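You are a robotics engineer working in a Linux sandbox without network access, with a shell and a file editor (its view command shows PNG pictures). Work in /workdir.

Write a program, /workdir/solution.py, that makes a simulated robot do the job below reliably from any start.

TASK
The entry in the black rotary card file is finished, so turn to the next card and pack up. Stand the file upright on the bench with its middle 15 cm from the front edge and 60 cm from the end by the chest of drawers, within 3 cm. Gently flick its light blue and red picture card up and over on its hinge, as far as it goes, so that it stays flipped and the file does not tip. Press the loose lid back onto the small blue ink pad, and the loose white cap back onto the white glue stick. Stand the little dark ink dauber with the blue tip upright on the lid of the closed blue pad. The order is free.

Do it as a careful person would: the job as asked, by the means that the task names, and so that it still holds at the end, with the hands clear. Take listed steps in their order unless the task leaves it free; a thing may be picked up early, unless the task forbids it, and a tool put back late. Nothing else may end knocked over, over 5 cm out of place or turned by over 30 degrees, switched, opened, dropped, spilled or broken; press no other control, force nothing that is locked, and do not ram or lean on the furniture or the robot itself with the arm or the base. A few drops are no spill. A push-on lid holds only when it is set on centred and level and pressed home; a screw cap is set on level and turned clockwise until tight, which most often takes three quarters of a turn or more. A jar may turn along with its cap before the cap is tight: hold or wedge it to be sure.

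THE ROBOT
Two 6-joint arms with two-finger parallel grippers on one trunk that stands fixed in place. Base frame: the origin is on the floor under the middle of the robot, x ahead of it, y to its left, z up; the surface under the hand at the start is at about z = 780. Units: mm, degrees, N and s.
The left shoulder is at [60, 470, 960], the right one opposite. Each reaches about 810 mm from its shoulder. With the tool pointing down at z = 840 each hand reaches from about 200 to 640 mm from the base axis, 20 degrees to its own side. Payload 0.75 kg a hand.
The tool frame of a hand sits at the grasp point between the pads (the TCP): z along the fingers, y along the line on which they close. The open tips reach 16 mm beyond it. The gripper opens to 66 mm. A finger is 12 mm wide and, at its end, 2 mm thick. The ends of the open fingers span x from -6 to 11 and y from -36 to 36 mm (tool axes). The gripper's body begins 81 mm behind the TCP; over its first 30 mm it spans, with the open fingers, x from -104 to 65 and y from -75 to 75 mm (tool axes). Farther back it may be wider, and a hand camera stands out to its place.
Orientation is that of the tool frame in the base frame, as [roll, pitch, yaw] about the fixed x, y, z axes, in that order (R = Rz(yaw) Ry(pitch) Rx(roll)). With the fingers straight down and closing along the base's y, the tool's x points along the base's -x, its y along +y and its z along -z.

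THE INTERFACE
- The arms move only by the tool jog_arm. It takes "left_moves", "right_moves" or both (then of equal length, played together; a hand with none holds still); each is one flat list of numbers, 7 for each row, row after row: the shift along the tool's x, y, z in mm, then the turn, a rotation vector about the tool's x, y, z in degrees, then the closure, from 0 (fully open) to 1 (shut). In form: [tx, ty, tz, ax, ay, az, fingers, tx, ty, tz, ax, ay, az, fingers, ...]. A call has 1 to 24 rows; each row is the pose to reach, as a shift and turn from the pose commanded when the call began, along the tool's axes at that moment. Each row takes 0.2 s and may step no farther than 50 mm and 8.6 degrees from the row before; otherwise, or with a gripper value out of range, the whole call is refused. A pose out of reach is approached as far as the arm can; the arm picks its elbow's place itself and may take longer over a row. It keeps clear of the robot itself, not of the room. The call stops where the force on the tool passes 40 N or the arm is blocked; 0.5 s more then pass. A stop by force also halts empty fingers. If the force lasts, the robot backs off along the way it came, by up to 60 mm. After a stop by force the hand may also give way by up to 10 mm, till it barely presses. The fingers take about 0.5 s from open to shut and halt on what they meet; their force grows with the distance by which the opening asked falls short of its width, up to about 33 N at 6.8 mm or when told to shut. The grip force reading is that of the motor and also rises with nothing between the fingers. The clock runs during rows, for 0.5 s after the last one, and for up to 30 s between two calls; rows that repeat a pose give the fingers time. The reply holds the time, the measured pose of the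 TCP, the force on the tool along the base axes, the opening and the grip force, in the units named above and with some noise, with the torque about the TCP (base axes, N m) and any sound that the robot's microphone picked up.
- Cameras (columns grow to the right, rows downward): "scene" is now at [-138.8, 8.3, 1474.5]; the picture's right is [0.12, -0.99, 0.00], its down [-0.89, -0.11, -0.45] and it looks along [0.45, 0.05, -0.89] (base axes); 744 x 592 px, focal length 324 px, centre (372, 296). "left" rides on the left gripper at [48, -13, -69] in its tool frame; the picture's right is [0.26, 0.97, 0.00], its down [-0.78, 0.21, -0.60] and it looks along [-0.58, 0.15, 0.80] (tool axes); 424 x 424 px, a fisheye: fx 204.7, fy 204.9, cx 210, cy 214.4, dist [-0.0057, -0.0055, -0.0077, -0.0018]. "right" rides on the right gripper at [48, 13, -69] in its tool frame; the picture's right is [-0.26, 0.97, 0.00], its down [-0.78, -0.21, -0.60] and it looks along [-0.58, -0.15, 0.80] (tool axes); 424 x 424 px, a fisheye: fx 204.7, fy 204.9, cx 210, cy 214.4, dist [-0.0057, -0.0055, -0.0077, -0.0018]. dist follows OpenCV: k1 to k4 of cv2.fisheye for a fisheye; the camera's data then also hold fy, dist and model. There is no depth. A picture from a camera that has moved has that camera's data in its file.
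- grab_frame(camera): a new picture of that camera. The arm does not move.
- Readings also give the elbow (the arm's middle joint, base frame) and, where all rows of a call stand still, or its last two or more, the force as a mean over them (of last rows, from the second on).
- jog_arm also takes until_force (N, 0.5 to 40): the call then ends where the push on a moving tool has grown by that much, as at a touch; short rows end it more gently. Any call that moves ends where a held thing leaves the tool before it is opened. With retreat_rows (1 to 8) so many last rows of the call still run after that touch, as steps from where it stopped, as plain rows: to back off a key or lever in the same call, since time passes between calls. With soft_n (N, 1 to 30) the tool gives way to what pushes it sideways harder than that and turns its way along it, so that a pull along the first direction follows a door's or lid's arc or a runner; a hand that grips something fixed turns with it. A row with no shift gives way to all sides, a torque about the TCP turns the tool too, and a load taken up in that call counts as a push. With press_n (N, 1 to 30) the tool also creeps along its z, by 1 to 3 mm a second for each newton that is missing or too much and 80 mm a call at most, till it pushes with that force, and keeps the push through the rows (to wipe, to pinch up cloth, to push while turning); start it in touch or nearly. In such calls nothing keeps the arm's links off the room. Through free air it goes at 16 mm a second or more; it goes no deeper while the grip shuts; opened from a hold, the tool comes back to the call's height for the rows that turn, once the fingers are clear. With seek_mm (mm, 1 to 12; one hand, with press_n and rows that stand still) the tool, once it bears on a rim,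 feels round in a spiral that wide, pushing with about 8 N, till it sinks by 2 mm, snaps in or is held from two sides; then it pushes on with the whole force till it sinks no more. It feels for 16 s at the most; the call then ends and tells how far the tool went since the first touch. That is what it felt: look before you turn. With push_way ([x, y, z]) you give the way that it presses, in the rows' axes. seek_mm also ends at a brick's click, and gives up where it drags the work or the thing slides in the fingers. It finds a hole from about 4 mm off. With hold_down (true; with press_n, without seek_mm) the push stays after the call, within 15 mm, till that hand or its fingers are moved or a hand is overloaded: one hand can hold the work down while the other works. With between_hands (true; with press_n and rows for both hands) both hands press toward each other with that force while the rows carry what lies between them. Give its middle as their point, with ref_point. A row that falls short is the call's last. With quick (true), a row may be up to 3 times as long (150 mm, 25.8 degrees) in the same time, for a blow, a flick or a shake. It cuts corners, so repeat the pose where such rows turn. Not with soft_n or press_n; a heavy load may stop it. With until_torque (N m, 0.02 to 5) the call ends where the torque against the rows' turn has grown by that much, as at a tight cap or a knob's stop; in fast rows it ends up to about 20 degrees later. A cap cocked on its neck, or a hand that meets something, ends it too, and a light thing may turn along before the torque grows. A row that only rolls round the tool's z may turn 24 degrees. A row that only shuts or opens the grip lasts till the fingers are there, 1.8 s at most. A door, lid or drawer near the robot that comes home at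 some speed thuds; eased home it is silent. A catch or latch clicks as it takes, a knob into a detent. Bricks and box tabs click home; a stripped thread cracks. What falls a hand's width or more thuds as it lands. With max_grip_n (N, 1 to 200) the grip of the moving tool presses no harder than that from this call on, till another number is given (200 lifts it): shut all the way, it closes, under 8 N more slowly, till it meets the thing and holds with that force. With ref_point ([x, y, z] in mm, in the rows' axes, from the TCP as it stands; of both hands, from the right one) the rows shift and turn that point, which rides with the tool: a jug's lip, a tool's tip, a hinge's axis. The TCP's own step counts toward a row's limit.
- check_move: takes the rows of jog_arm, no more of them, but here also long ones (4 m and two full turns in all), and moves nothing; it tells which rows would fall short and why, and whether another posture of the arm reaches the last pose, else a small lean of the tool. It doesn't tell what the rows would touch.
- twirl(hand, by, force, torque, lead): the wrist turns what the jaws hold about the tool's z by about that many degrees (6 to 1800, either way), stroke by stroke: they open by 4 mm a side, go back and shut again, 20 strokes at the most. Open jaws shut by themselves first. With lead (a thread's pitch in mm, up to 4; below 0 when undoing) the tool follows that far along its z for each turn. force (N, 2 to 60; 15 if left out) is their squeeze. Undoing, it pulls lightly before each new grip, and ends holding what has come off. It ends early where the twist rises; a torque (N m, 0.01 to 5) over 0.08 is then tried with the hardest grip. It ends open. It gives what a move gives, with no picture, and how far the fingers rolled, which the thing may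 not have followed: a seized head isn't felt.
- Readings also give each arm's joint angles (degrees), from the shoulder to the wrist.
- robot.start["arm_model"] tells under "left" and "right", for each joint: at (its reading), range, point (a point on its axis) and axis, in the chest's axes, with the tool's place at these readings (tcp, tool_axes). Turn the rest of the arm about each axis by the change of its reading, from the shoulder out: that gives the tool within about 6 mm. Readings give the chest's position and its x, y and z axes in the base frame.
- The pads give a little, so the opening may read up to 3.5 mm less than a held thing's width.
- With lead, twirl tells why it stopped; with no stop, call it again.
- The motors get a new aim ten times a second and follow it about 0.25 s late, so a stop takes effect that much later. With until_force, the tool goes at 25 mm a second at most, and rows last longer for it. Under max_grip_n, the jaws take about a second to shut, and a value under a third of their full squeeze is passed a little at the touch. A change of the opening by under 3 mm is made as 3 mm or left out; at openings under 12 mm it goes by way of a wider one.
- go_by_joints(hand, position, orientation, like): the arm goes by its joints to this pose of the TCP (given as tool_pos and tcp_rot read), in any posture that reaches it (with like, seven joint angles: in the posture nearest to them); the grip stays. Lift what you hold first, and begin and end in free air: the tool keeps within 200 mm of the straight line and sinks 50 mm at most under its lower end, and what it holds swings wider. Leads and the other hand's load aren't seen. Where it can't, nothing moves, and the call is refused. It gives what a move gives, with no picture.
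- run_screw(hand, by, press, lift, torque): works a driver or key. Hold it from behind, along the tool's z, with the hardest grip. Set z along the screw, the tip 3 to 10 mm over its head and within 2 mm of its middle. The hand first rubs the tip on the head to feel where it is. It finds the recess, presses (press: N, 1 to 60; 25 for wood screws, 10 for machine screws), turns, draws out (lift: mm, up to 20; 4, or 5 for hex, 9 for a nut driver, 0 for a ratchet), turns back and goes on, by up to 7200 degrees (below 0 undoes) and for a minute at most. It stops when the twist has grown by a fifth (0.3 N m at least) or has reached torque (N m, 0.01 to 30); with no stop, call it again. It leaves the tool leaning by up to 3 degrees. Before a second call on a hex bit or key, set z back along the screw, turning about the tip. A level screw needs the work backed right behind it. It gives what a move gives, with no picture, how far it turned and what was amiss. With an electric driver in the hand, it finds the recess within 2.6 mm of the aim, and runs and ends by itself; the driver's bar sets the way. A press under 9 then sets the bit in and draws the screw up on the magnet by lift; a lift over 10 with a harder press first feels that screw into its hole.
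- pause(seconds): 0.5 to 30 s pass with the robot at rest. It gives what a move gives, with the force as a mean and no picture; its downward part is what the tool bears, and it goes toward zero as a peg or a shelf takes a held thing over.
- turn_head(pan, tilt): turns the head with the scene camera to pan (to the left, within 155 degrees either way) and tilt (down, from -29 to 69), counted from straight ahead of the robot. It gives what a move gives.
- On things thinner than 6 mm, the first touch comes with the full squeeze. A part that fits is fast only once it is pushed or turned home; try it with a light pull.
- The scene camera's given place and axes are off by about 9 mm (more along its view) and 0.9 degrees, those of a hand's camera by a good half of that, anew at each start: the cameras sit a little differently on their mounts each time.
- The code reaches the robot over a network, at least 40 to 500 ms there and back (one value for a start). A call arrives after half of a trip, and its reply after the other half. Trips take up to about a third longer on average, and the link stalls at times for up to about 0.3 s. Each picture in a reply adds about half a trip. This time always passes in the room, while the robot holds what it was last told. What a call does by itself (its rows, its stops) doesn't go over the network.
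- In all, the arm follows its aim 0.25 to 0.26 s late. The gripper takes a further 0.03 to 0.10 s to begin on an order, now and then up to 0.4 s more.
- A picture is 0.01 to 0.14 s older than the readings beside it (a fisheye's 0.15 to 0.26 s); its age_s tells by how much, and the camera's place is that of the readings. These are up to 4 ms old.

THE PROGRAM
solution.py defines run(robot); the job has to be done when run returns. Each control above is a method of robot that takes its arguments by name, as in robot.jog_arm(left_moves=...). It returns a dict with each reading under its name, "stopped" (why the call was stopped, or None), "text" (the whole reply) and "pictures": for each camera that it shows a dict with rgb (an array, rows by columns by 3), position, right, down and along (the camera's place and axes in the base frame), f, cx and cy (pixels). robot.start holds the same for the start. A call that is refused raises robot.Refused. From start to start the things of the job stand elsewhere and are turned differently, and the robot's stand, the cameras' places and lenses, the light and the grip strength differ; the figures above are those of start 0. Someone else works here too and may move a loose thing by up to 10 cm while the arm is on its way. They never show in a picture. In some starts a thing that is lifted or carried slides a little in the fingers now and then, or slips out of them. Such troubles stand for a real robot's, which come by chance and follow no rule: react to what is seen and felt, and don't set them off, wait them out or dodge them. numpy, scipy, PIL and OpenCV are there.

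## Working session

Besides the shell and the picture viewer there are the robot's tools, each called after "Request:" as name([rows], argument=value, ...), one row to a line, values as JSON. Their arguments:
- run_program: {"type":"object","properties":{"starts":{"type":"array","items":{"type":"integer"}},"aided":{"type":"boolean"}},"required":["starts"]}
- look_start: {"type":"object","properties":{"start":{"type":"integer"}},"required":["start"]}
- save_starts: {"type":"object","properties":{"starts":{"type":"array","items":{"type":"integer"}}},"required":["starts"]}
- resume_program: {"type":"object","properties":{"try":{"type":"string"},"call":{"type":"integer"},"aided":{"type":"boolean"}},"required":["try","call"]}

Start 0 reads:
clock: 0.0
left_tool_pos: [271.6, 102.1, 1071.8]
left_tcp_rot: [179.5, -0.4, 179.9]
left_force: [-0.3, 0.7, -0.1]
left_moment: [0.01, -0.04, 0.0]
left_width: 66.0
left_grip_force: 0.0
left_joint angles: [60.1, 13.7, 0.0, 69.8, 0.1, 97.2, 60.0]
left_elbow: [124.1, 358.0, 1236.9]
right_tool_pos: [332.3, -121.6, 1016.3]
right_tcp_rot: [-179.5, -0.5, -180.0]
right_force: [1.5, 0.1, -0.2]
right_moment: [0.01, -0.02, -0.03]
right_width: 66.0
right_grip_force: 0.0
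right_joint angles: [52.0, 17.1, 0.0, 75.4, 0.1, 88.2, 51.9]
right_elbow: [149.1, -356.1, 1229.0]
chest position: [-0.0, -0.0, 959.9]
chest axes: [[1.0, -0.0002, 0.0], [0.0002, 1.0, 0.0], [0.0, 0.0, 1.0]]
head pan, tilt: [6.9, 63.2]
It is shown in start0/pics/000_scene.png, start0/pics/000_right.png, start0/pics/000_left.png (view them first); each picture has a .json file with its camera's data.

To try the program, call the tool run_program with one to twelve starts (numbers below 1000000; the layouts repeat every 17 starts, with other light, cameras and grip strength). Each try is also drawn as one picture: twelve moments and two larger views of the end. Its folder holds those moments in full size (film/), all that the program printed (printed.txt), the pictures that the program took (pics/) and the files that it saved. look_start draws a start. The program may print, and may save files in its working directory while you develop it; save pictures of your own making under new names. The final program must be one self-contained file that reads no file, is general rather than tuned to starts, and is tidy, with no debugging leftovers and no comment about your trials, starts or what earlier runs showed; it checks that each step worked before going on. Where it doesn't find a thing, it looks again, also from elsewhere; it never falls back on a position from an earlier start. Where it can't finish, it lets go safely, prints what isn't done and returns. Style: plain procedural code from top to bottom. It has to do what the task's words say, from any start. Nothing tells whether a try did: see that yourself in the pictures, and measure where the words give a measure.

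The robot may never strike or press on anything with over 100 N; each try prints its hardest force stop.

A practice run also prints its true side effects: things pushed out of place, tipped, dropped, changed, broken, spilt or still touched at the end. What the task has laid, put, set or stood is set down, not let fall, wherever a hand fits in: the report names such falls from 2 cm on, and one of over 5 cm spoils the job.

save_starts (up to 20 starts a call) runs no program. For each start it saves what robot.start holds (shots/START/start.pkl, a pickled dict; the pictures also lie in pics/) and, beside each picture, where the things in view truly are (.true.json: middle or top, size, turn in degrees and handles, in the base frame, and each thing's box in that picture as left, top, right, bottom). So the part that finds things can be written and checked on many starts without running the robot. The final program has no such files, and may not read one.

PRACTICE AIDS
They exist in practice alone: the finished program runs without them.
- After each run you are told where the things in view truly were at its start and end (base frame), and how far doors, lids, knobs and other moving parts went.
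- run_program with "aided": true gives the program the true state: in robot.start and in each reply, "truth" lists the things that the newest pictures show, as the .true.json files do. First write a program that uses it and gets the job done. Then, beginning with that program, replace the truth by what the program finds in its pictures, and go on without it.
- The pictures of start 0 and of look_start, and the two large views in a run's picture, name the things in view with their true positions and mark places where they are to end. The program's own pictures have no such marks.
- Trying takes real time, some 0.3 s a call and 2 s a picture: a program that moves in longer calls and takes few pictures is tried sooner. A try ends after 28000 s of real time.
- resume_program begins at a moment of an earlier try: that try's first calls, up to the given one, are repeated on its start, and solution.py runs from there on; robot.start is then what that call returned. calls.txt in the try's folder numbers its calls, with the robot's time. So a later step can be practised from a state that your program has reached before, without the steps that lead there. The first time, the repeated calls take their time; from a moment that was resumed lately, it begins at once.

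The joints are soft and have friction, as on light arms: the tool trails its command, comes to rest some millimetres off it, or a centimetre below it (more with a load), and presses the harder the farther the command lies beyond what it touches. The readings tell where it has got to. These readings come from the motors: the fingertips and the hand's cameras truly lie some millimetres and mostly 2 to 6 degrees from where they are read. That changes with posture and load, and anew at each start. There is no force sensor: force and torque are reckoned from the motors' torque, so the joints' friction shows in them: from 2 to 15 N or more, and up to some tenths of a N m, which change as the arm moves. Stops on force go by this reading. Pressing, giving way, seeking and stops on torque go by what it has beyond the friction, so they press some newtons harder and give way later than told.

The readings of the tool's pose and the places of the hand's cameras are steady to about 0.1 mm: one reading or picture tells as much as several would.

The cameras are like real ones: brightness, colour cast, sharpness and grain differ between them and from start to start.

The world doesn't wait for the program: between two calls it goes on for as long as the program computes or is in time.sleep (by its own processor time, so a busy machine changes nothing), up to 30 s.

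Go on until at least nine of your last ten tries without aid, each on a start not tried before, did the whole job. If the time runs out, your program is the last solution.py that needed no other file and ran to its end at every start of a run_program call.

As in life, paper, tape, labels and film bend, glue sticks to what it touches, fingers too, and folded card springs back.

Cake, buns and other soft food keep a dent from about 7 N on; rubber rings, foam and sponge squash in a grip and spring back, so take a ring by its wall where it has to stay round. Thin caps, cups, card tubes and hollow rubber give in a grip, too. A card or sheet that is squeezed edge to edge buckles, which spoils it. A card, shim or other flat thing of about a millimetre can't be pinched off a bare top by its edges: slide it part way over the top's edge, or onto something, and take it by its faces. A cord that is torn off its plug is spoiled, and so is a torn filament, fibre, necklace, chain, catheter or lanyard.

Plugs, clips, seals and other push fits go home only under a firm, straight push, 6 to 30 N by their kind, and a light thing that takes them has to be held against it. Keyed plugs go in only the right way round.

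```bash
cd /workdir; ls -laR . | head -50; cat start0/pics/*.json; nproc; python3 -V; pip list 2>/dev/null
```

```text
.:
total 16
drwxr-xr-x  4 agent agent 4096 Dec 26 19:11 .
drwxr-xr-x 22 root  root  4096 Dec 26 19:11 ..
drwxr-xr-x  2 agent agent 4096 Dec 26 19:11 pics
drwxr-xr-x  3 agent agent 4096 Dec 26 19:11 start0

./pics:
total 8
drwxr-xr-x 2 agent agent 4096 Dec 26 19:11 .
drwxr-xr-x 4 agent agent 4096 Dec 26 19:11 ..

./start0:
total 12
drwxr-xr-x 3 agent agent 4096 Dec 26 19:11 .
drwxr-xr-x 4 agent agent 4096 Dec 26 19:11 ..
drwxr-xr-x 2 agent agent 4096 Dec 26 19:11 pics

./start0/pics:
total 1072
drwxr-xr-x 2 agent agent   4096 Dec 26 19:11 .
drwxr-xr-x 3 agent agent   4096 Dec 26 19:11 ..
-rw-r--r-- 1 agent agent    272 Jan  1  1970 000_left.json
-rw-r--r-- 1 agent agent 220604 Jan  1  1970 000_left.png
-rw-r--r-- 1 agent agent    277 Jan  1  1970 000_right.json
-rw-r--r-- 1 agent agent 261863 Jan  1  1970 000_right.png
-rw-r--r-- 1 agent agent    195 Jan  1  1970 000_scene.json
-rw-r--r-- 1 agent agent 592615 Jan  1  1970 000_scene.png
{"position": [224.3, 88.7, 1141.3], "right": [-0.2547, 0.967, 0.011], "down": [0.7787, 0.1983, 0.5952], "along": [0.5734, 0.1602, -0.8035], "f": 204.7, "cx": 210.0, "cy": 214.4, "fy": 204.9, "dist": [-0.0057, -0.0055, -0.0077, -0.0018], "model": "fisheye", "age_s": 0.203}{"position": [286.2, -108.5, 1085.9], "right": [0.2555, 0.9667, -0.0096], "down": [0.7802, -0.2004, 0.5927], "along": [0.571, -0.1588, -0.8054], "f": 204.7, "cx": 210.0, "cy": 214.4, "fy": 204.9, "dist": [-0.0057, -0.0055, -0.0077, -0.0018], "model": "fisheye", "age_s": 0.188}{"position": [-138.8, 8.3, 1474.5], "right": [0.1206, -0.9927, 0.0], "down": [-0.8859, -0.1076, -0.4512], "along": [0.4479, 0.0544, -0.8924], "f": 323.5, "cx": 372.0, "cy": 296.0, "age_s":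 0.039}2
Python 3.13.15
```

View /workdir/start0/pics/000_scene.png

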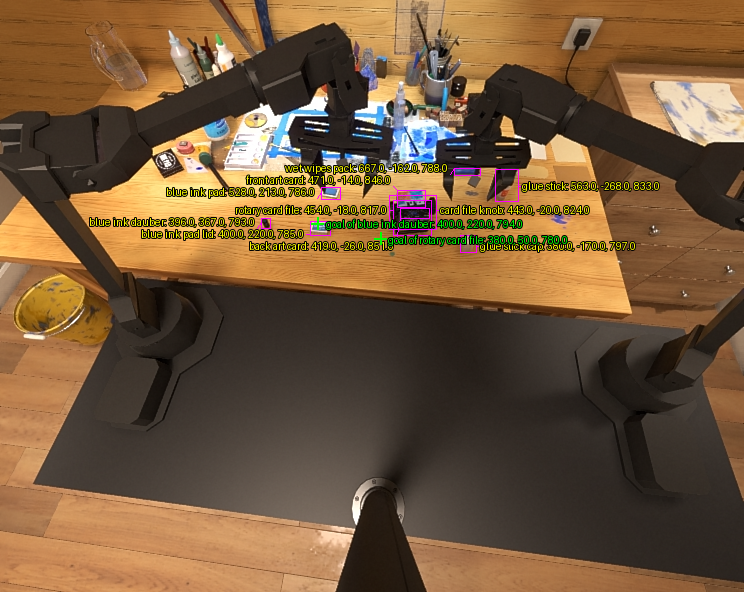

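View /workdir/start0/pics/000_right.png

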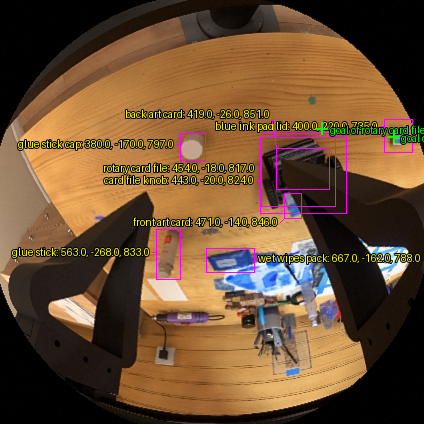

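View /workdir/start0/pics/000_left.png

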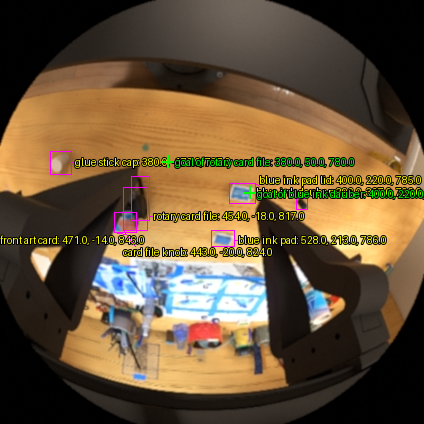

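Request:
save_starts(starts=[0,1,2,3,4,5,6,7,8,9,10,11,12,13,14,15,16])

```text
shots/0: start.pkl, pics/000_scene.true.json, pics/000_right.true.json, pics/000_left.true.json
shots/1: start.pkl, pics/000_scene.true.json, pics/000_right.true.json, pics/000_left.true.json
shots/2: start.pkl, pics/000_scene.true.json, pics/000_right.true.json, pics/000_left.true.json
shots/3: start.pkl, pics/000_scene.true.json, pics/000_right.true.json, pics/000_left.true.json
shots/4: start.pkl, pics/000_scene.true.json, pics/000_right.true.json, pics/000_left.true.json
shots/5: start.pkl, pics/000_scene.true.json, pics/000_right.true.json, pics/000_left.true.json
shots/6: start.pkl, pics/000_scene.true.json, pics/000_right.true.json, pics/000_left.true.json
shots/7: start.pkl, pics/000_scene.true.json, pics/000_right.true.json, pics/000_left.true.json
shots/8: start.pkl, pics/000_scene.true.json, pics/000_right.true.json, pics/000_left.true.json
shots/9: start.pkl, pics/000_scene.true.json, pics/000_right.true.json, pics/000_left.true.json
shots/10: start.pkl, pics/000_scene.true.json, pics/000_right.true.json, pics/000_left.true.json
shots/11: start.pkl, pics/000_scene.true.json, pics/000_right.true.json, pics/000_left.true.json
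shots/12: start.pkl, pics/000_scene.true.json, pics/000_right.true.json, pics/000_left.true.json
shots/13: start.pkl, pics/000_scene.true.json, pics/000_right.true.json, pics/000_left.true.json
shots/14: start.pkl, pics/000_scene.true.json, pics/000_right.true.json, pics/000_left.true.json
shots/15: start.pkl, pics/000_scene.true.json, pics/000_right.true.json, pics/000_left.true.json
shots/16: start.pkl, pics/000_scene.true.json, pics/000_right.true.json, pics/000_left.true.json
```

```bash
cd /workdir; ls -R shots/0; cat shots/0/pics/000_scene.true.json; echo; python3 -c "
import pickle, numpy as np
d=pickle.load(open('shots/0/start.pkl','rb'))
for k,v in d.items():
    if k=='pictures':
        for c,p in v.items(): print(c,{a:(b if a!='rgb' else b.shape) for a,b in p.items()})
    else: print(k,':',v)
import scipy, cv2, PIL; print(np.__version__, scipy.__version__, cv2.__version__)
"; free -g; python3 -c "import torch" ; python3 -c "import sklearn"; python3 -c "import matplotlib"; which gcc g++ cc
```

```text
shots/0:
pics
start.pkl

shots/0/pics:
000_left.json
000_left.png
000_left.true.json
000_right.json
000_right.png
000_right.true.json
000_scene.json
000_scene.png
000_scene.true.json
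{"time_s": 0.0, "things": [{"name": "rotary card file", "centre": [454.0, -18.0, 817.0], "size": [91.0, 93.0, 77.0], "yaw": 103.0, "tilt": 0, "foot_top_z": [778.0, 856.0], "box": [393, 200, 431, 235]}, {"name": "bench front strip", "top": [360.0, 280.0, 780.0], "size": [1160.0, 250.0], "yaw": -90.0}, {"name": "front art card", "centre": [471.0, -14.0, 846.0], "moves": "turns", "axis": [-0.23, 0.97, 0.0], "pivot": [444.0, -20.0, 840.0], "now": 0.0, "shut_open": [0.0, -138.0], "box": [397, 190, 425, 207]}, {"name": "blue ink pad", "centre": [528.0, 213.0, 786.0], "size": [46.0, 33.0, 13.0], "yaw": 83.0, "tilt": 0, "foot_top_z": [780.0, 793.0], "box": [321, 187, 340, 199]}, {"name": "glue stick", "centre": [563.0, -268.0, 833.0], "size": [30.0, 30.0, 106.0], "yaw": -42.0, "tilt": 0, "foot_top_z": [780.0, 886.0], "box": [495, 169, 518, 201]}, {"name": "blue ink dauber", "centre": [396.0, 367.0, 793.0], "size": [17.0, 17.0, 26.0], "yaw": 31.0, "tilt": 0, "foot_top_z": [780.0, 806.0], "box": [261, 218, 270, 228]}, {"name": "blue ink pad lid", "centre": [400.0, 220.0, 785.0], "size": [46.0, 33.0, 11.0], "yaw": -90.0, "tilt": 0, "foot_top_z": [780.0, 791.0], "box": [310, 221, 330, 235]}, {"name": "back art card", "centre": [419.0, -26.0, 851.0], "moves": "turns", "axis": [-0.23, 0.97, 0.0], "pivot": [444.0, -20.0, 840.0], "now": -0.0, "shut_open": [0.0, 138.0], "box": [400, 208, 429, 218]}, {"name": "glue stick cap", "centre": [380.0, -170.0, 797.0], "size": [32.0, 32.0, 34.0], "yaw": -90.0, "tilt": 0, "foot_top_z": [780.0, 814.0], "box": [460, 235, 476, 252]}, {"name": "card file knob", "centre": [443.0, -20.0, 824.0], "handles": [[432.0, 31.0, 840.0]], "moves": "turns", "axis": [-0.23, 0.97, 0.0], "pivot": [444.0, -20.0, 840.0], "now": -0.0, "shut_open": [0.0, 360.0], "box": [389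, 195, 436, 229]}, {"name": "wet wipes pack", "centre": [667.0, -162.0, 788.0], "size": [100.0, 60.0, 16.0], "yaw": -84.0, "tilt": 0, "foot_top_z": [780.0, 796.0], "box": [454, 168, 480, 175]}]}
stopped : None
text : clock: 0.0
left_tool_pos: [271.6, 102.1, 1071.8]
left_tcp_rot: [179.5, -0.4, 179.9]
left_force: [-0.3, 0.7, -0.1]
left_moment: [0.01, -0.04, 0.0]
left_width: 66.0
left_grip_force: 0.0
left_joint angles: [60.1, 13.7, 0.0, 69.8, 0.1, 97.2, 60.0]
left_elbow: [124.1, 358.0, 1236.9]
right_tool_pos: [332.3, -121.6, 1016.3]
right_tcp_rot: [-179.5, -0.5, -180.0]
right_force: [1.5, 0.1, -0.2]
right_moment: [0.01, -0.02, -0.03]
right_width: 66.0
right_grip_force: 0.0
right_joint angles: [52.0, 17.1, 0.0, 75.4, 0.1, 88.2, 51.9]
right_elbow: [149.1, -356.1, 1229.0]
chest position: [-0.0, -0.0, 959.9]
chest axes: [[1.0, -0.0002, 0.0], [0.0002, 1.0, 0.0], [0.0, 0.0, 1.0]]
head pan, tilt: [6.9, 63.2]
clock : 0.0
left_tool_pos : [271.6, 102.1, 1071.8]
left_tcp_rot : [179.5, -0.4, 179.9]
left_force : [-0.3, 0.7, -0.1]
left_moment : [0.01, -0.04, 0.0]
left_width : 66.0
left_grip_force : 0.0
left_joint angles : [60.1, 13.7, 0.0, 69.8, 0.1, 97.2, 60.0]
left_elbow : [124.1, 358.0, 1236.9]
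right_tool_pos : [332.3, -121.6, 1016.3]
right_tcp_rot : [-179.5, -0.5, -180.0]
right_force : [1.5, 0.1, -0.2]
right_moment : [0.01, -0.02, -0.03]
right_width : 66.0
right_grip_force : 0.0
right_joint angles : [52.0, 17.1, 0.0, 75.4, 0.1, 88.2, 51.9]
right_elbow : [149.1, -356.1, 1229.0]
chest position : [-0.0, -0.0, 959.9]
chest axes : [[1.0, -0.0002, 0.0], [0.0002, 1.0, 0.0], [0.0, 0.0, 1.0]]
head pan, tilt : [6.9, 63.2]
scene {'position': array([-138.8,    8.3, 1474.5]), 'right': array([ 0.1206, -0.9927,  0.    ]), 'down': array([-0.8859, -0.1076, -0.4512]), 'along': array([ 0.4479,  0.0544, -0.8924]), 'f': 323.5, 'cx': 372.0, 'cy': 296.0, 'age_s': 0.039, 'rgb': (592, 744, 3)}
right {'position': array([ 286.2, -108.5, 1085.9]), 'right': array([ 0.2555,  0.9667, -0.0096]), 'down': array([ 0.7802, -0.2004,  0.5927]), 'along': array([ 0.571 , -0.1588, -0.8054]), 'f': 204.7, 'cx': 210.0, 'cy': 214.4, 'fy': 204.9, 'dist': array([-0.0057, -0.0055, -0.0077, -0.0018]), 'model': 'fisheye', 'age_s': 0.188, 'rgb': (424, 424, 3)}
left {'position': array([ 224.3,   88.7, 1141.3]), 'right': array([-0.2547,  0.967 ,  0.011 ]), 'down': array([0.7787, 0.1983, 0.5952]), 'along': array([ 0.5734,  0.1602, -0.8035]), 'f': 204.7, 'cx': 210.0, 'cy': 214.4, 'fy': 204.9, 'dist': array([-0.0057, -0.0055, -0.0077, -0.0018]), 'model': 'fisheye', 'age_s': 0.203, 'rgb': (424, 424, 3)}
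arm_model : {'left': {'at': [60.07, 13.69, 0.0, 69.76, 0.09, 97.22, 59.97], 'range': [[-175.0, 175.0], [-104.0, 70.0], [0.0, 0.0], [2.0, 178.0], [-175.0, 175.0], [-105.0, 126.0], [-175.0, 175.0]], 'point': [[60.0, 470.0, -48.0], [60.0, 470.0, 0.0], [60.0, 470.0, 0.0], [124.3, 358.3, 277.4], [223.4, 186.2, 300.2], [273.0, 100.1, 311.6], [272.3, 101.0, 206.9]], 'axis': [[0.0, 0.0, -1.0], [0.8666, 0.499, 0.0], [0.0, 0.0, 0.0], [0.8666, 0.499, 0.0], [-0.4957, 0.8609, -0.1142], [0.8667, 0.4989, -0.0016], [0.0072, -0.0093, 0.9999]], 'slides': [False, False, False, False, False, False, False], 'tcp': [271.7, 101.9, 111.9], 'tool_axes': [[-1.0, 0.0011, 0.0064], [0.0011, 1.0, 0.0093], [-0.0064, 0.0093, -0.9999]]}, 'right': {'at': [51.96, 17.1, 0.0, 75.42, 0.15, 88.23, 51.87], 'range': [[-175.0, 175.0], [-104.0, 70.0], [0.0, 0.0], [2.0, 178.0], [-175.0, 175.0], [-105.0, 126.0], [-175.0, 175.0]], 'point': [[60.0, -470.0, -48.1], [60.0, -470.0, 0.0], [60.0, -470.0, 0.0], [149.4, -355.7, 269.2], [272.6, -198.3, 260.4], [334.1, -119.7, 256.0], [333.1, -120.6, 151.3]], 'axis': [[0.0, 0.0, 1.0], [-0.7876, 0.6162, 0.0], [0.0, 0.0, 0.0], [-0.7876, 0.6162, 0.0], [0.6157, 0.7868, -0.044], [-0.7875, 0.6163, 0.0026], [-0.0101, -0.0087, -0.9999]], 'slides': [False, False, False, False, False, False, False], 'tcp': [332.2, -121.4, 56.3], 'tool_axes': [[-1.0, -0.0005, 0.0093], [-0.0006, 1.0, -0.0087], [-0.0093, -0.0087, -0.9999]]}}
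2.3.5 1.16.1 4.12.0
               total        used        free      shared  buff/cache   available
Mem:               3           0           3           0           0           3
Swap:              0           0           0Traceback (most recent call last):
  File "<string>", line 1, in <module>
    import torch
ModuleNotFoundError: No module named 'torch'
Traceback (most recent call last):
  File "<string>", line 1, in <module>
    import sklearn
ModuleNotFoundError: No module named 'sklearn'
Traceback (most recent call last):
  File "<string>", line 1, in <module>
    import matplotlib
ModuleNotFoundError: No module named 'matplotlib'
which: no gcc in (/usr/local/sbin:/usr/local/bin:/usr/sbin:/usr/bin:/sbin:/bin)
which: no g++ in (/usr/local/sbin:/usr/local/bin:/usr/sbin:/usr/bin:/sbin:/bin)
which: no cc in (/usr/local/sbin:/usr/local/bin:/usr/sbin:/usr/bin:/sbin:/bin)
```

```bash
cd /workdir; python3 -c "
import json,pickle
for s in range(17):
    d=pickle.load(open(f'shots/{s}/start.pkl','rb'))
    th={}
    for c in ['scene','left','right']:
        for t in json.load(open(f'shots/{s}/pics/000_{c}.true.json'))['things']: th[t['name']]=t
    print('---',s,d['left_tool_pos'],d['right_tool_pos'],d['head pan, tilt'],d['pictures']['scene']['position'],d['pictures']['scene']['f'])
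    for n in sorted(th):
        t=th[n]
        if 'card' in n and n!='rotary card file': 
            print('   ',n,t['centre'],t.get('axis'),t['now'], t.get('handles','')) if s<4 else None
            continue
        print('   ',n,t.get('centre',t.get('top')),t.get('size'),t.get('yaw'),t.get('tilt',''))
"
```

```text
--- 0 [271.6, 102.1, 1071.8] [332.3, -121.6, 1016.3] [6.9, 63.2] [-138.8    8.3 1474.5] 323.5
    back art card [419.0, -26.0, 851.0] [-0.23, 0.97, 0.0] -0.0 
    bench front strip [360.0, 280.0, 780.0] [1160.0, 250.0] -90.0 
    blue ink dauber [396.0, 367.0, 793.0] [17.0, 17.0, 26.0] 31.0 0
    blue ink pad [528.0, 213.0, 786.0] [46.0, 33.0, 13.0] 83.0 0
    blue ink pad lid [400.0, 220.0, 785.0] [46.0, 33.0, 11.0] -90.0 0
    card file knob [443.0, -20.0, 824.0] [-0.23, 0.97, 0.0] -0.0 [[432.0, 31.0, 840.0]]
    front art card [471.0, -14.0, 846.0] [-0.23, 0.97, 0.0] 0.0 
    glue stick [563.0, -268.0, 833.0] [30.0, 30.0, 106.0] -42.0 0
    glue stick cap [380.0, -170.0, 797.0] [32.0, 32.0, 34.0] -90.0 0
    rotary card file [454.0, -18.0, 817.0] [91.0, 93.0, 77.0] 103.0 0
    wet wipes pack [667.0, -162.0, 788.0] [100.0, 60.0, 16.0] -84.0 0
--- 1 [426.8, 356.4, 1077.6] [338.9, -99.7, 991.7] [1.9, 45.3] [-117.     3.  1499.5] 309.6
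    back art card [455.0, -8.0, 851.0] [-0.4, -0.92, 0.0] -0.0 
    bench front strip [360.0, 330.0, 780.0] [1160.0, 250.0] -90.0 
    black marker [553.0, 602.0, 788.0] [135.0, 15.0, 15.0] -137.0 0
    blue ink dauber [457.0, 485.0, 793.0] [17.0, 17.0, 26.0] -96.0 0
    blue ink pad [458.0, 383.0, 786.0] [46.0, 33.0, 13.0] -103.0 0
    blue ink pad lid [400.0, 270.0, 785.0] [46.0, 33.0, 11.0] -90.0 0
    bottom tape strip [688.0, 313.0, 783.0] [360.0, 39.0, 0.0] -90.0 0
    card file knob [432.0, 1.0, 824.0] [-0.4, -0.92, 0.0] -0.0 [[410.0, -46.0, 840.0]]
    front art card [406.0, 13.0, 846.0] [-0.4, -0.92, 0.0] 0.0 
    glue stick [514.0, -95.0, 833.0] [30.0, 30.0, 106.0] -175.0 0
    glue stick cap [380.0, -120.0, 797.0] [32.0, 32.0, 34.0] -90.0 0
    manila tag [675.0, -315.0, 780.0] [100.0, 50.0, 1.0] -94.0 0
    paint palette [675.0, 547.0, 788.0] [114.0, 144.0, 12.0] -89.0 0
    rotary card file [422.0, 6.0, 817.0] [91.0, 93.0, 77.0] -114.0 0
    round paintbrush [682.0, 392.0, 787.0] [200.0, 8.0, 8.0] 75.0 1
    wet wipes pack [667.0, -111.0, 788.0] [100.0, 60.0, 16.0] -84.0 0
--- 2 [329.6, 130.3, 1034.0] [368.6, -197.5, 1037.5] [2.6, 58.2] [-131.7    3.4 1480.9] 297.3
    back art card [602.0, -167.0, 851.0] [0.06, -1.0, 0.0] -0.0 
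    bench front strip [360.0, 280.0, 780.0] [1160.0, 250.0] -90.0 
    blue ink dauber [325.0, 281.0, 793.0] [17.0, 17.0, 26.0] 46.0 0
    blue ink pad [520.0, 233.0, 786.0] [46.0, 33.0, 13.0] -133.0 0
    blue ink pad lid [400.0, 220.0, 785.0] [46.0, 33.0, 11.0] -90.0 0
    card file knob [577.0, -168.0, 824.0] [0.06, -1.0, 0.0] -0.0 [[579.0, -220.0, 840.0]]
    front art card [548.0, -170.0, 846.0] [0.06, -1.0, 0.0] 0.0 
    glue stick [480.0, -134.0, 833.0] [30.0, 30.0, 106.0] -105.0 0
    glue stick cap [380.0, -170.0, 797.0] [32.0, 32.0, 34.0] -90.0 0
    manila tag [675.0, -365.0, 780.0] [100.0, 50.0, 1.0] -94.0 0
    rotary card file [566.0, -169.0, 817.0] [91.0, 93.0, 77.0] -87.0 0
    wet wipes pack [667.0, -162.0, 788.0] [100.0, 60.0, 16.0] -84.0 0
--- 3 [317.3, 157.8, 1052.5] [277.5, -84.4, 1065.8] [5.6, 42.9] [-115.2    9.  1503.3] 377.1
    back art card [571.0, 109.0, 851.0] [0.99, -0.13, 0.0] -0.0 
    bench front strip [410.0, 330.0, 780.0] [1160.0, 250.0] -90.0 
    blue ink dauber [438.0, 381.0, 793.0] [17.0, 17.0, 26.0] -175.0 0
    blue ink pad [591.0, 250.0, 786.0] [46.0, 33.0, 13.0] -85.0 0
    blue ink pad lid [450.0, 270.0, 785.0] [46.0, 33.0, 11.0] -90.0 0
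    card file knob [568.0, 84.0, 824.0] [0.99, -0.13, 0.0] -0.0 [[620.0, 76.0, 840.0]]
    front art card [564.0, 55.0, 846.0] [0.99, -0.13, 0.0] 0.0 
    glue stick [492.0, -293.0, 833.0] [30.0, 30.0, 106.0] -100.0 0
    glue stick cap [430.0, -120.0, 797.0] [32.0, 32.0, 34.0] -90.0 0
    rotary card file [567.0, 73.0, 817.0] [91.0, 93.0, 77.0] -7.0 0
--- 4 [303.9, 183.0, 1109.5] [358.8, -677.1, 1036.7] [1.1, 46.2] [-117.8    1.7 1498.1] 280.9
    bench front strip [360.0, 330.0, 780.0] [1160.0, 250.0] -90.0 
    blue ink dauber [445.0, 425.0, 793.0] [17.0, 17.0, 26.0] -101.0 0
    blue ink pad [410.0, 362.0, 786.0] [46.0, 33.0, 13.0] 39.0 0
    blue ink pad lid [400.0, 270.0, 785.0] [46.0, 33.0, 11.0] -90.0 0
    glue stick [466.0, -153.0, 833.0] [30.0, 30.0, 106.0] -77.0 0
    glue stick cap [380.0, -120.0, 797.0] [32.0, 32.0, 34.0] -90.0 0
    rotary card file [488.0, -3.0, 817.0] [91.0, 93.0, 77.0] -153.0 0
--- 5 [334.8, 114.4, 990.5] [324.8, -141.4, 1028.4] [-4.1, 43.2] [-115.2   -6.5 1502.9] 367.7
    bench front strip [410.0, 280.0, 780.0] [1160.0, 250.0] -90.0 
    blue ink dauber [516.0, 346.0, 793.0] [17.0, 17.0, 26.0] -127.0 0
    blue ink pad [579.0, 260.0, 786.0] [46.0, 33.0, 13.0] -165.0 0
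    blue ink pad lid [450.0, 220.0, 785.0] [46.0, 33.0, 11.0] -90.0 0
    glue stick [528.0, -221.0, 833.0] [30.0, 30.0, 106.0] -118.0 0
    glue stick cap [430.0, -170.0, 797.0] [32.0, 32.0, 34.0] -90.0 0
    rotary card file [555.0, -102.0, 817.0] [91.0, 93.0, 77.0] 120.0 0
--- 6 [332.9, 120.0, 991.3] [293.4, -198.9, 1106.4] [0.8, 47.7] [-1.1940e+02  1.3000e+00  1.4957e+03] 361.7
    bench front strip [360.0, 280.0, 780.0] [1160.0, 250.0] -90.0 
    blue ink dauber [364.0, 306.0, 793.0] [17.0, 17.0, 26.0] -86.0 0
    blue ink pad [473.0, 116.0, 786.0] [46.0, 33.0, 13.0] 95.0 0
    blue ink pad lid [400.0, 220.0, 785.0] [46.0, 33.0, 11.0] -90.0 0
    bottom tape strip [688.0, 263.0, 783.0] [360.0, 39.0, 0.0] -90.0 0
    glue stick [499.0, -312.0, 833.0] [30.0, 30.0, 106.0] 123.0 0
    glue stick cap [380.0, -170.0, 797.0] [32.0, 32.0, 34.0] -90.0 0
    rotary card file [458.0, -100.0, 817.0] [91.0, 93.0, 77.0] 0.0 0
--- 7 [342.3, 241.0, 1052.8] [285.2, -51.4, 1069.9] [-4.0, 47.5] [-119.4   -6.1 1496.2] 334.9
    bench front strip [360.0, 330.0, 780.0] [1160.0, 250.0] -90.0 
    blue ink dauber [436.0, 371.0, 793.0] [17.0, 17.0, 26.0] -22.0 0
    blue ink pad [510.0, 202.0, 786.0] [46.0, 33.0, 13.0] 61.0 0
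    blue ink pad lid [400.0, 270.0, 785.0] [46.0, 33.0, 11.0] -90.0 0
    bottom tape strip [688.0, 313.0, 783.0] [360.0, 39.0, 0.0] -90.0 0
    glue stick [441.0, -133.0, 833.0] [30.0, 30.0, 106.0] -164.0 0
    glue stick cap [380.0, -120.0, 797.0] [32.0, 32.0, 34.0] -90.0 0
    rotary card file [478.0, 98.0, 817.0] [91.0, 93.0, 77.0] -18.0 0
--- 8 [369.0, 196.9, 1014.1] [323.8, -142.9, 1062.6] [4.9, 64.1] [-139.9    5.7 1473.4] 313.1
    bench front strip [360.0, 330.0, 780.0] [1160.0, 250.0] -90.0 
    blue ink dauber [448.0, 390.0, 793.0] [17.0, 17.0, 26.0] 44.0 0
    blue ink pad [499.0, 188.0, 786.0] [46.0, 33.0, 13.0] 66.0 0
    blue ink pad lid [400.0, 270.0, 785.0] [46.0, 33.0, 11.0] -90.0 0
    bottom tape strip [688.0, 313.0, 783.0] [360.0, 39.0, 0.0] -90.0 0
    glue stick [498.0, -304.0, 833.0] [30.0, 30.0, 106.0] -40.0 0
    glue stick cap [380.0, -120.0, 797.0] [32.0, 32.0, 34.0] -90.0 0
    rotary card file [436.0, -25.0, 817.0] [91.0, 93.0, 77.0] 134.0 0
    round paintbrush [682.0, 392.0, 787.0] [200.0, 8.0, 8.0] 75.0 1
    wet wipes pack [667.0, -111.0, 788.0] [100.0, 60.0, 16.0] -84.0 0
--- 9 [358.7, 287.8, 1054.5] [353.4, -19.5, 1018.8] [2.8, 47.1] [-118.9    4.4 1496.7] 285.6
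    bench front strip [360.0, 380.0, 780.0] [1160.0, 250.0] -90.0 
    blue ink dauber [435.0, 441.0, 793.0] [17.0, 17.0, 26.0] 6.0 0
    blue ink pad [538.0, 378.0, 786.0] [46.0, 33.0, 13.0] 91.0 0
    blue ink pad lid [400.0, 320.0, 785.0] [46.0, 33.0, 11.0] -90.0 0
    bottom tape strip [688.0, 363.0, 783.0] [360.0, 39.0, 0.0] -90.0 0
    glue stick [441.0, -19.0, 833.0] [30.0, 30.0, 106.0] 150.0 0
    glue stick cap [380.0, -70.0, 797.0] [32.0, 32.0, 34.0] -90.0 0
    rotary card file [528.0, 132.0, 817.0] [91.0, 93.0, 77.0] -4.0 0
    wet wipes pack [667.0, -62.0, 788.0] [100.0, 60.0, 16.0] -84.0 0
--- 10 [332.3, 123.7, 1024.8] [319.9, -151.9, 1047.0] [-0.4, 55.7] [-1.2840e+02 -6.0000e-01  1.4842e+03] 378.5
    bench front strip [360.0, 280.0, 780.0] [1160.0, 250.0] -90.0 
    blue ink dauber [364.0, 293.0, 793.0] [17.0, 17.0, 26.0] 79.0 0
    blue ink pad [531.0, 189.0, 786.0] [46.0, 33.0, 13.0] 23.0 0
    blue ink pad lid [400.0, 220.0, 785.0] [46.0, 33.0, 11.0] -90.0 0
    bottom tape strip [688.0, 263.0, 783.0] [360.0, 39.0, 0.0] -90.0 0
    glue stick [512.0, -350.0, 833.0] [30.0, 30.0, 106.0] 177.0 0
    glue stick cap [380.0, -170.0, 797.0] [32.0, 32.0, 34.0] -90.0 0
    rotary card file [473.0, 23.0, 817.0] [91.0, 93.0, 77.0] -30.0 0
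    wet wipes pack [667.0, -162.0, 788.0] [100.0, 60.0, 16.0] -84.0 0
--- 11 [266.7, 114.5, 1084.8] [365.6, -203.3, 1016.6] [1.9, 43.7] [-115.5    3.1 1502. ] 312.2
    bench front strip [360.0, 280.0, 780.0] [1160.0, 250.0] -90.0 
    blue ink dauber [463.0, 366.0, 793.0] [17.0, 17.0, 26.0] -8.0 0
    blue ink pad [555.0, 280.0, 786.0] [46.0, 33.0, 13.0] -175.0 0
    blue ink pad lid [400.0, 220.0, 785.0] [46.0, 33.0, 11.0] -90.0 0
    glue stick [436.0, -322.0, 833.0] [30.0, 30.0, 106.0] -105.0 0
    glue stick cap [380.0, -170.0, 797.0] [32.0, 32.0, 34.0] -90.0 0
    manila tag [675.0, -365.0, 780.0] [100.0, 50.0, 1.0] -94.0 0
    rotary card file [543.0, -97.0, 817.0] [91.0, 93.0, 77.0] -23.0 0
    wet wipes pack [667.0, -162.0, 788.0] [100.0, 60.0, 16.0] -84.0 0
--- 12 [323.2, 145.9, 1041.1] [340.7, -94.1, 991.5] [-2.6, 52.7] [-124.9   -3.7 1488.4] 366.2
    bench front strip [360.0, 280.0, 780.0] [1160.0, 250.0] -90.0 
    blue ink dauber [402.0, 319.0, 793.0] [17.0, 17.0, 26.0] -59.0 0
    blue ink pad [458.0, 201.0, 786.0] [46.0, 33.0, 13.0] -77.0 0
    blue ink pad lid [400.0, 220.0, 785.0] [46.0, 33.0, 11.0] -90.0 0
    glue stick [583.0, -163.0, 833.0] [30.0, 30.0, 106.0] 96.0 0
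    glue stick cap [380.0, -170.0, 797.0] [32.0, 32.0, 34.0] -90.0 0
    rotary card file [512.0, 8.0, 817.0] [91.0, 93.0, 77.0] 67.0 0
    wet wipes pack [667.0, -161.0, 788.0] [100.0, 60.0, 16.0] -84.0 0
--- 13 [308.5, 174.9, 1101.3] [340.9, -702.6, 1062.7] [13.7, 58.1] [-133.7   17.9 1480.8] 358.6
    bench front strip [360.0, 330.0, 780.0] [1160.0, 250.0] -90.0 
    blue ink dauber [375.0, 374.0, 793.0] [17.0, 17.0, 26.0] -82.0 0
    blue ink pad [535.0, 148.0, 786.0] [46.0, 33.0, 13.0] 76.0 0
    blue ink pad lid [400.0, 270.0, 785.0] [46.0, 33.0, 11.0] -90.0 0
    glue stick [516.0, -162.0, 833.0] [30.0, 30.0, 106.0] 55.0 0
    glue stick cap [380.0, -120.0, 797.0] [32.0, 32.0, 34.0] -90.0 0
    rotary card file [535.0, -38.0, 817.0] [91.0, 93.0, 77.0] 110.0 0
--- 14 [319.6, 152.4, 1017.5] [342.6, -88.9, 1030.1] [9.5, 50.5] [-123.5   14.  1491.6] 295.8
    bench front strip [360.0, 280.0, 780.0] [1160.0, 250.0] -90.0 
    blue ink dauber [478.0, 278.0, 793.0] [17.0, 17.0, 26.0] 91.0 0
    blue ink pad [538.0, 184.0, 786.0] [46.0, 33.0, 13.0] 21.0 0
    blue ink pad lid [400.0, 220.0, 785.0] [46.0, 33.0, 11.0] -90.0 0
    bottom tape strip [688.0, 263.0, 783.0] [360.0, 39.0, 0.0] -90.0 0
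    glue stick [471.0, -178.0, 833.0] [30.0, 30.0, 106.0] -151.0 0
    glue stick cap [380.0, -170.0, 797.0] [32.0, 32.0, 34.0] -90.0 0
    rotary card file [539.0, 70.0, 817.0] [91.0, 93.0, 77.0] -84.0 0
    wet wipes pack [667.0, -162.0, 788.0] [100.0, 60.0, 16.0] -84.0 0
--- 15 [342.8, 88.6, 990.9] [375.2, -184.9, 992.5] [4.6, 49.7] [-121.7    6.9 1492.8] 352.6
    bench front strip [360.0, 280.0, 780.0] [1160.0, 250.0] -90.0 
    blue ink dauber [354.0, 225.0, 793.0] [17.0, 17.0, 26.0] 142.0 0
    blue ink pad [511.0, 158.0, 786.0] [46.0, 33.0, 13.0] -143.0 0
    blue ink pad lid [400.0, 220.0, 785.0] [46.0, 33.0, 11.0] -90.0 0
    bottom tape strip [688.0, 263.0, 783.0] [360.0, 39.0, 0.0] -90.0 0
    glue stick [463.0, -243.0, 833.0] [30.0, 30.0, 106.0] -77.0 0
    glue stick cap [380.0, -170.0, 797.0] [32.0, 32.0, 34.0] -90.0 0
    manila tag [675.0, -365.0, 780.0] [100.0, 50.0, 1.0] -94.0 0
    rotary card file [474.0, -66.0, 817.0] [91.0, 93.0, 77.0] -134.0 0
    wet wipes pack [667.0, -162.0, 788.0] [100.0, 60.0, 16.0] -84.0 0
--- 16 [334.7, 115.0, 991.1] [364.4, -204.7, 992.0] [-3.0, 44.1] [-116.    -4.7 1501.4] 277.9
    bench front strip [410.0, 280.0, 780.0] [1160.0, 250.0] -90.0 
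    blue ink dauber [490.0, 316.0, 793.0] [17.0, 17.0, 26.0] 38.0 0
    blue ink pad [577.0, 196.0, 786.0] [46.0, 33.0, 13.0] 136.0 0
    blue ink pad lid [450.0, 220.0, 785.0] [46.0, 33.0, 11.0] -90.0 0
    glue stick [604.0, -299.0, 833.0] [30.0, 30.0, 106.0] 117.0 0
    glue stick cap [430.0, -170.0, 797.0] [32.0, 32.0, 34.0] -90.0 0
    manila tag [725.0, -365.0, 780.0] [100.0, 50.0, 1.0] -94.0 0
    rotary card file [500.0, -54.0, 817.0] [91.0, 93.0, 77.0] 171.0 0
    wet wipes pack [717.0, -162.0, 788.0] [100.0, 60.0, 16.0] -84.0 0
```

```bash
cd /workdir; mkdir -p v; python3 -c "
import cv2,numpy as np
ims=[]
for s in range(17):
    im=cv2.imread(f'shots/{s}/pics/000_scene.png')[60:340,100:700]
    cv2.putText(im,str(s),(5,20),0,0.7,(0,255,0),2)
    ims.append(im)
ims.append(ims[0]*0)
cv2.imwrite('v/a.png',np.vstack([np.hstack(ims[i:i+3]) for i in range(0,9,3)]))
cv2.imwrite('v/b.png',np.vstack([np.hstack(ims[i:i+3]) for i in range(9,18,3)]))
im=cv2.imread(f'shots/0/pics/000_scene.png')[150:280,240:560]
cv2.imwrite('v/c.png',cv2.resize(im,None,fx=5,fy=5,interpolation=cv2.INTER_CUBIC))
"
```

```text
(no output)
```

View /workdir/v/a.png

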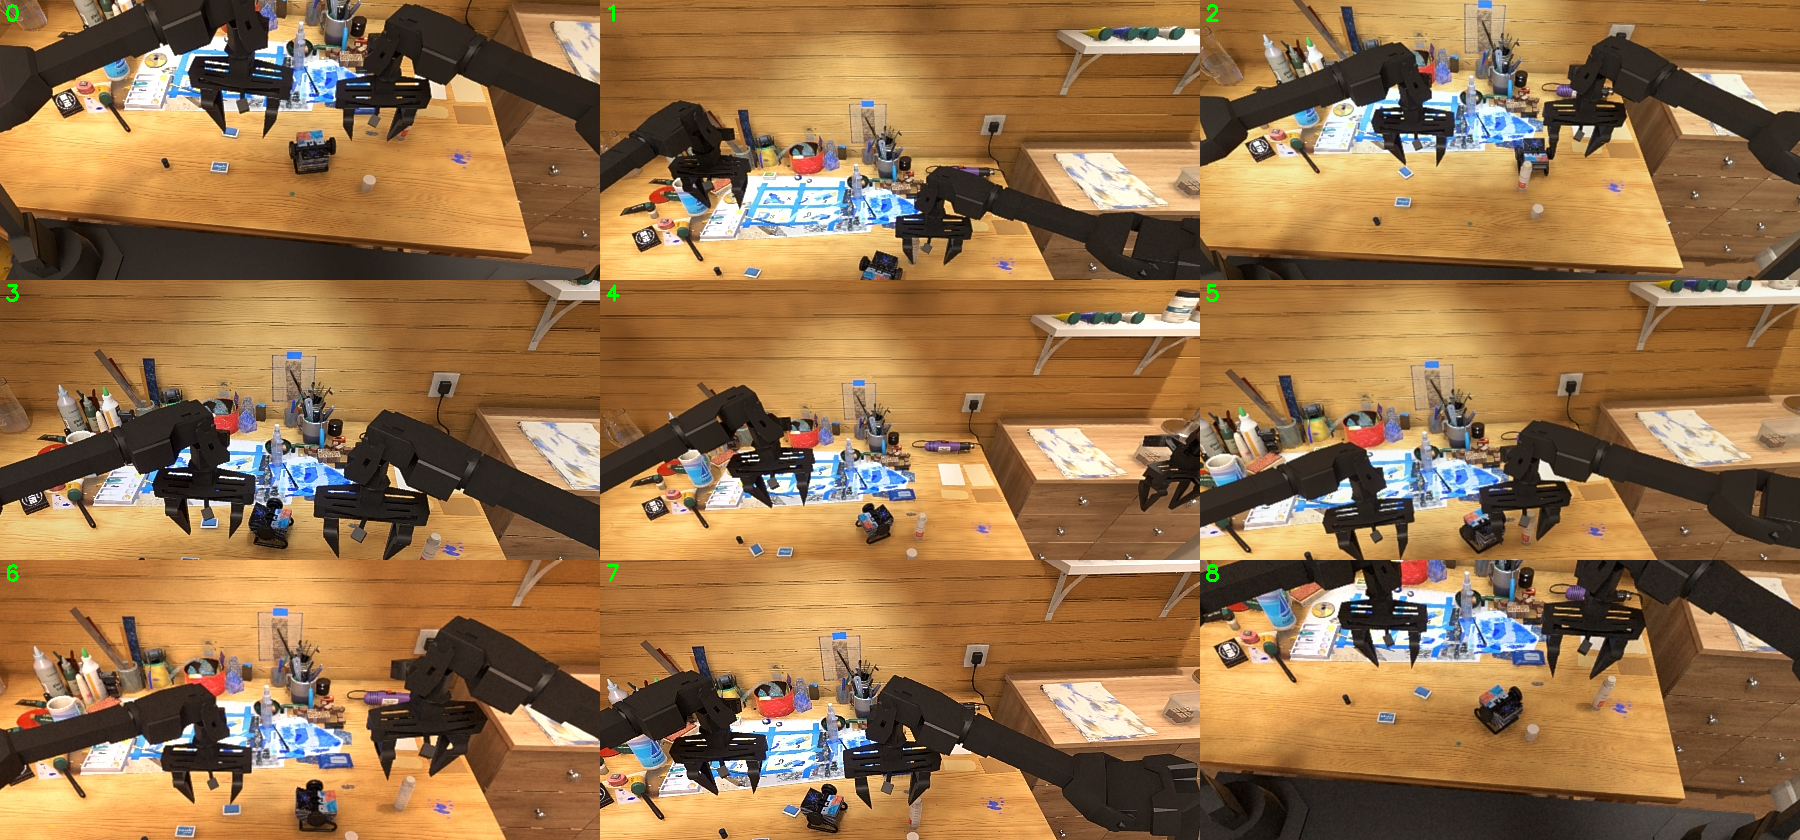

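View /workdir/v/c.png

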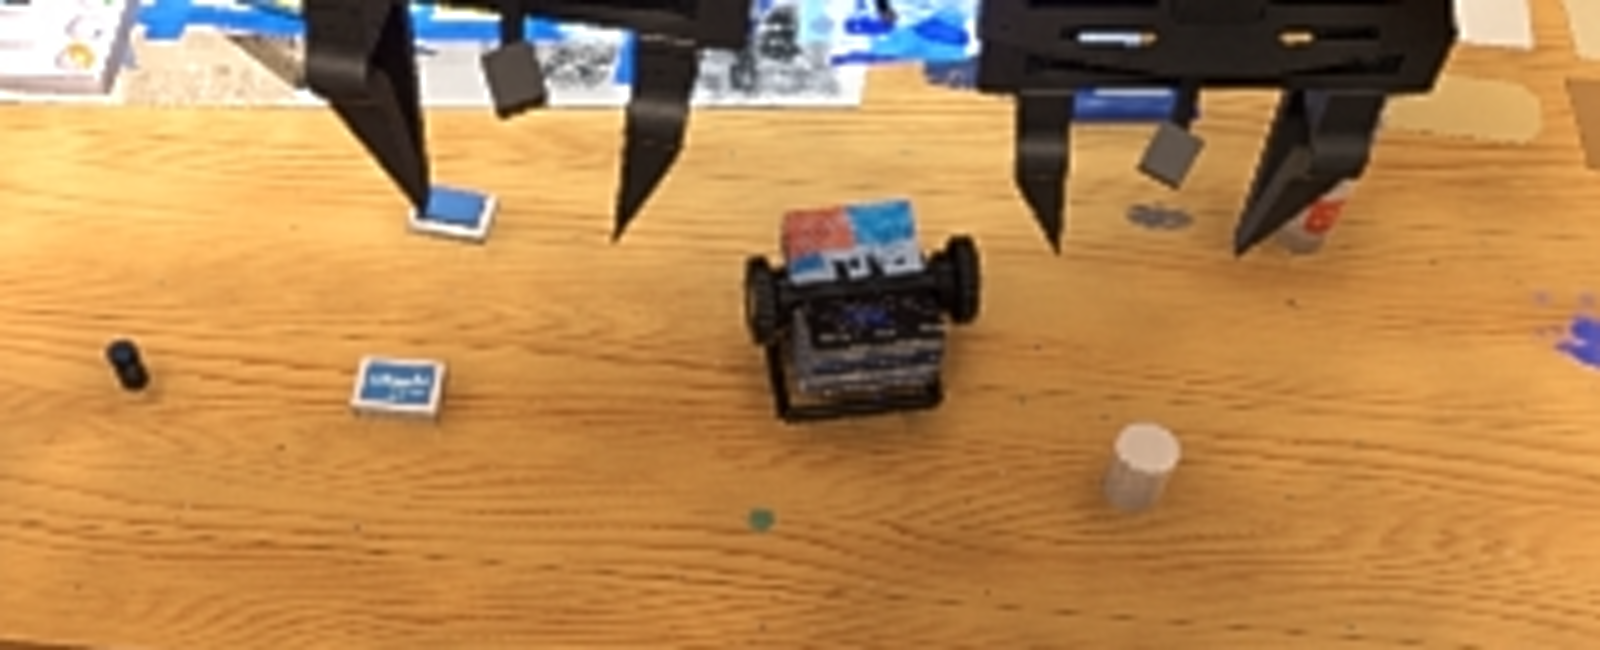

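```bash
cd /workdir; cat > solution.py <<'EOF'
import numpy as np, os, time, pickle, sys
from scipy.spatial.transform import Rotation as Rot

S = {}
def pose(h):
    r = S['r']
    return np.array(r[h+'_tool_pos'], float), Rot.from_euler('xyz', r[h+'_tcp_rot'], degrees=True).as_matrix()
def down(yaw=0, tilt=0):
    return (Rot.from_euler('z', yaw, degrees=True) * Rot.from_euler('y', 180 + tilt, degrees=True)).as_matrix()
def move(h, p, R, g=0, step=35, **kw):
    p0, R0 = pose(h)
    d = R0.T @ (np.array(p, float) - p0)
    w = Rot.from_matrix(R0.T @ R).as_rotvec(degrees=True)
    n = int(max(1, np.ceil(np.linalg.norm(d)/step), np.ceil(np.linalg.norm(w)/8)))
    rows = []
    for i in range(1, n+1):
        rows += list(d*i/n) + list(w*i/n) + [g]
    t=time.time()
    S['r'] = S['robot'].jog_arm(**{h+'_moves': [float(x) for x in rows]}, **kw)
    p1,R1=pose(h)
    print(h, 'to', np.round(p), 'err', np.round(p1-p,1), np.round(Rot.from_matrix(R1@R.T).as_rotvec(degrees=True),1), S['r']['stopped'], list(S['r']['pictures']), round(time.time()-t,1), S['r']['clock'], S['r'][h+'_force'], S['r'][h+'_joint angles'])
def run(robot):
    S['robot'] = robot; S['r'] = robot.start
    print(os.getcwd(), os.listdir('.'), os.path.exists('/workdir/shots'), dir(robot))
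    T = {t['name']: t for t in robot.start['truth']}
    print(T.keys())
    move('left', [300, 450, 1080], down())
    print(S['r']['text'])
    print(S['r'].keys())
    move('right', [300, -450, 1080], down())
    r = robot.turn_head(pan=0, tilt=55); print(r['text'], list(r['pictures']))
    r = robot.grab_frame(camera='scene'); print(r['text'], list(r['pictures']))
    f = np.array(T['rotary card file']['centre'])
    for dp, yaw, tilt in [([0,0,120],0,0), ([0,0,70],0,0), ([-20,0,70],0,-20), ([0,-20,70],90,0), ([0,-40,70],90,-25), ([0,0,70],135,0), ([20,0,70],160,0)]:
        move('right', f+dp, down(yaw,tilt))
        r = robot.grab_frame(camera='right')
    move('right', f+[0,-50,150], down(60,0))
    f = np.array(T['glue stick']['centre'])
    for dp, yaw, tilt in [([0,0,110],0,0), ([0,0,75],0,0)]:
        move('right', f+dp, down(yaw,tilt))
        r = robot.grab_frame(camera='right')
    f = np.array(T['glue stick cap']['centre'])
    for dp, yaw, tilt in [([0,0,130],0,0), ([0,0,50],0,0)]:
        move('right', f+dp, down(yaw,tilt))
        r = robot.grab_frame(camera='right')
    for n in ['blue ink pad', 'blue ink pad lid', 'blue ink dauber']:
        f = np.array(T[n]['centre'])
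        for dp, yaw, tilt in [([0,0,100],0,0), ([0,0,40],0,0)]:
            move('left', f+dp, down(yaw,tilt))
            r = robot.grab_frame(camera='left')
EOF
```

```text
(no output)
```

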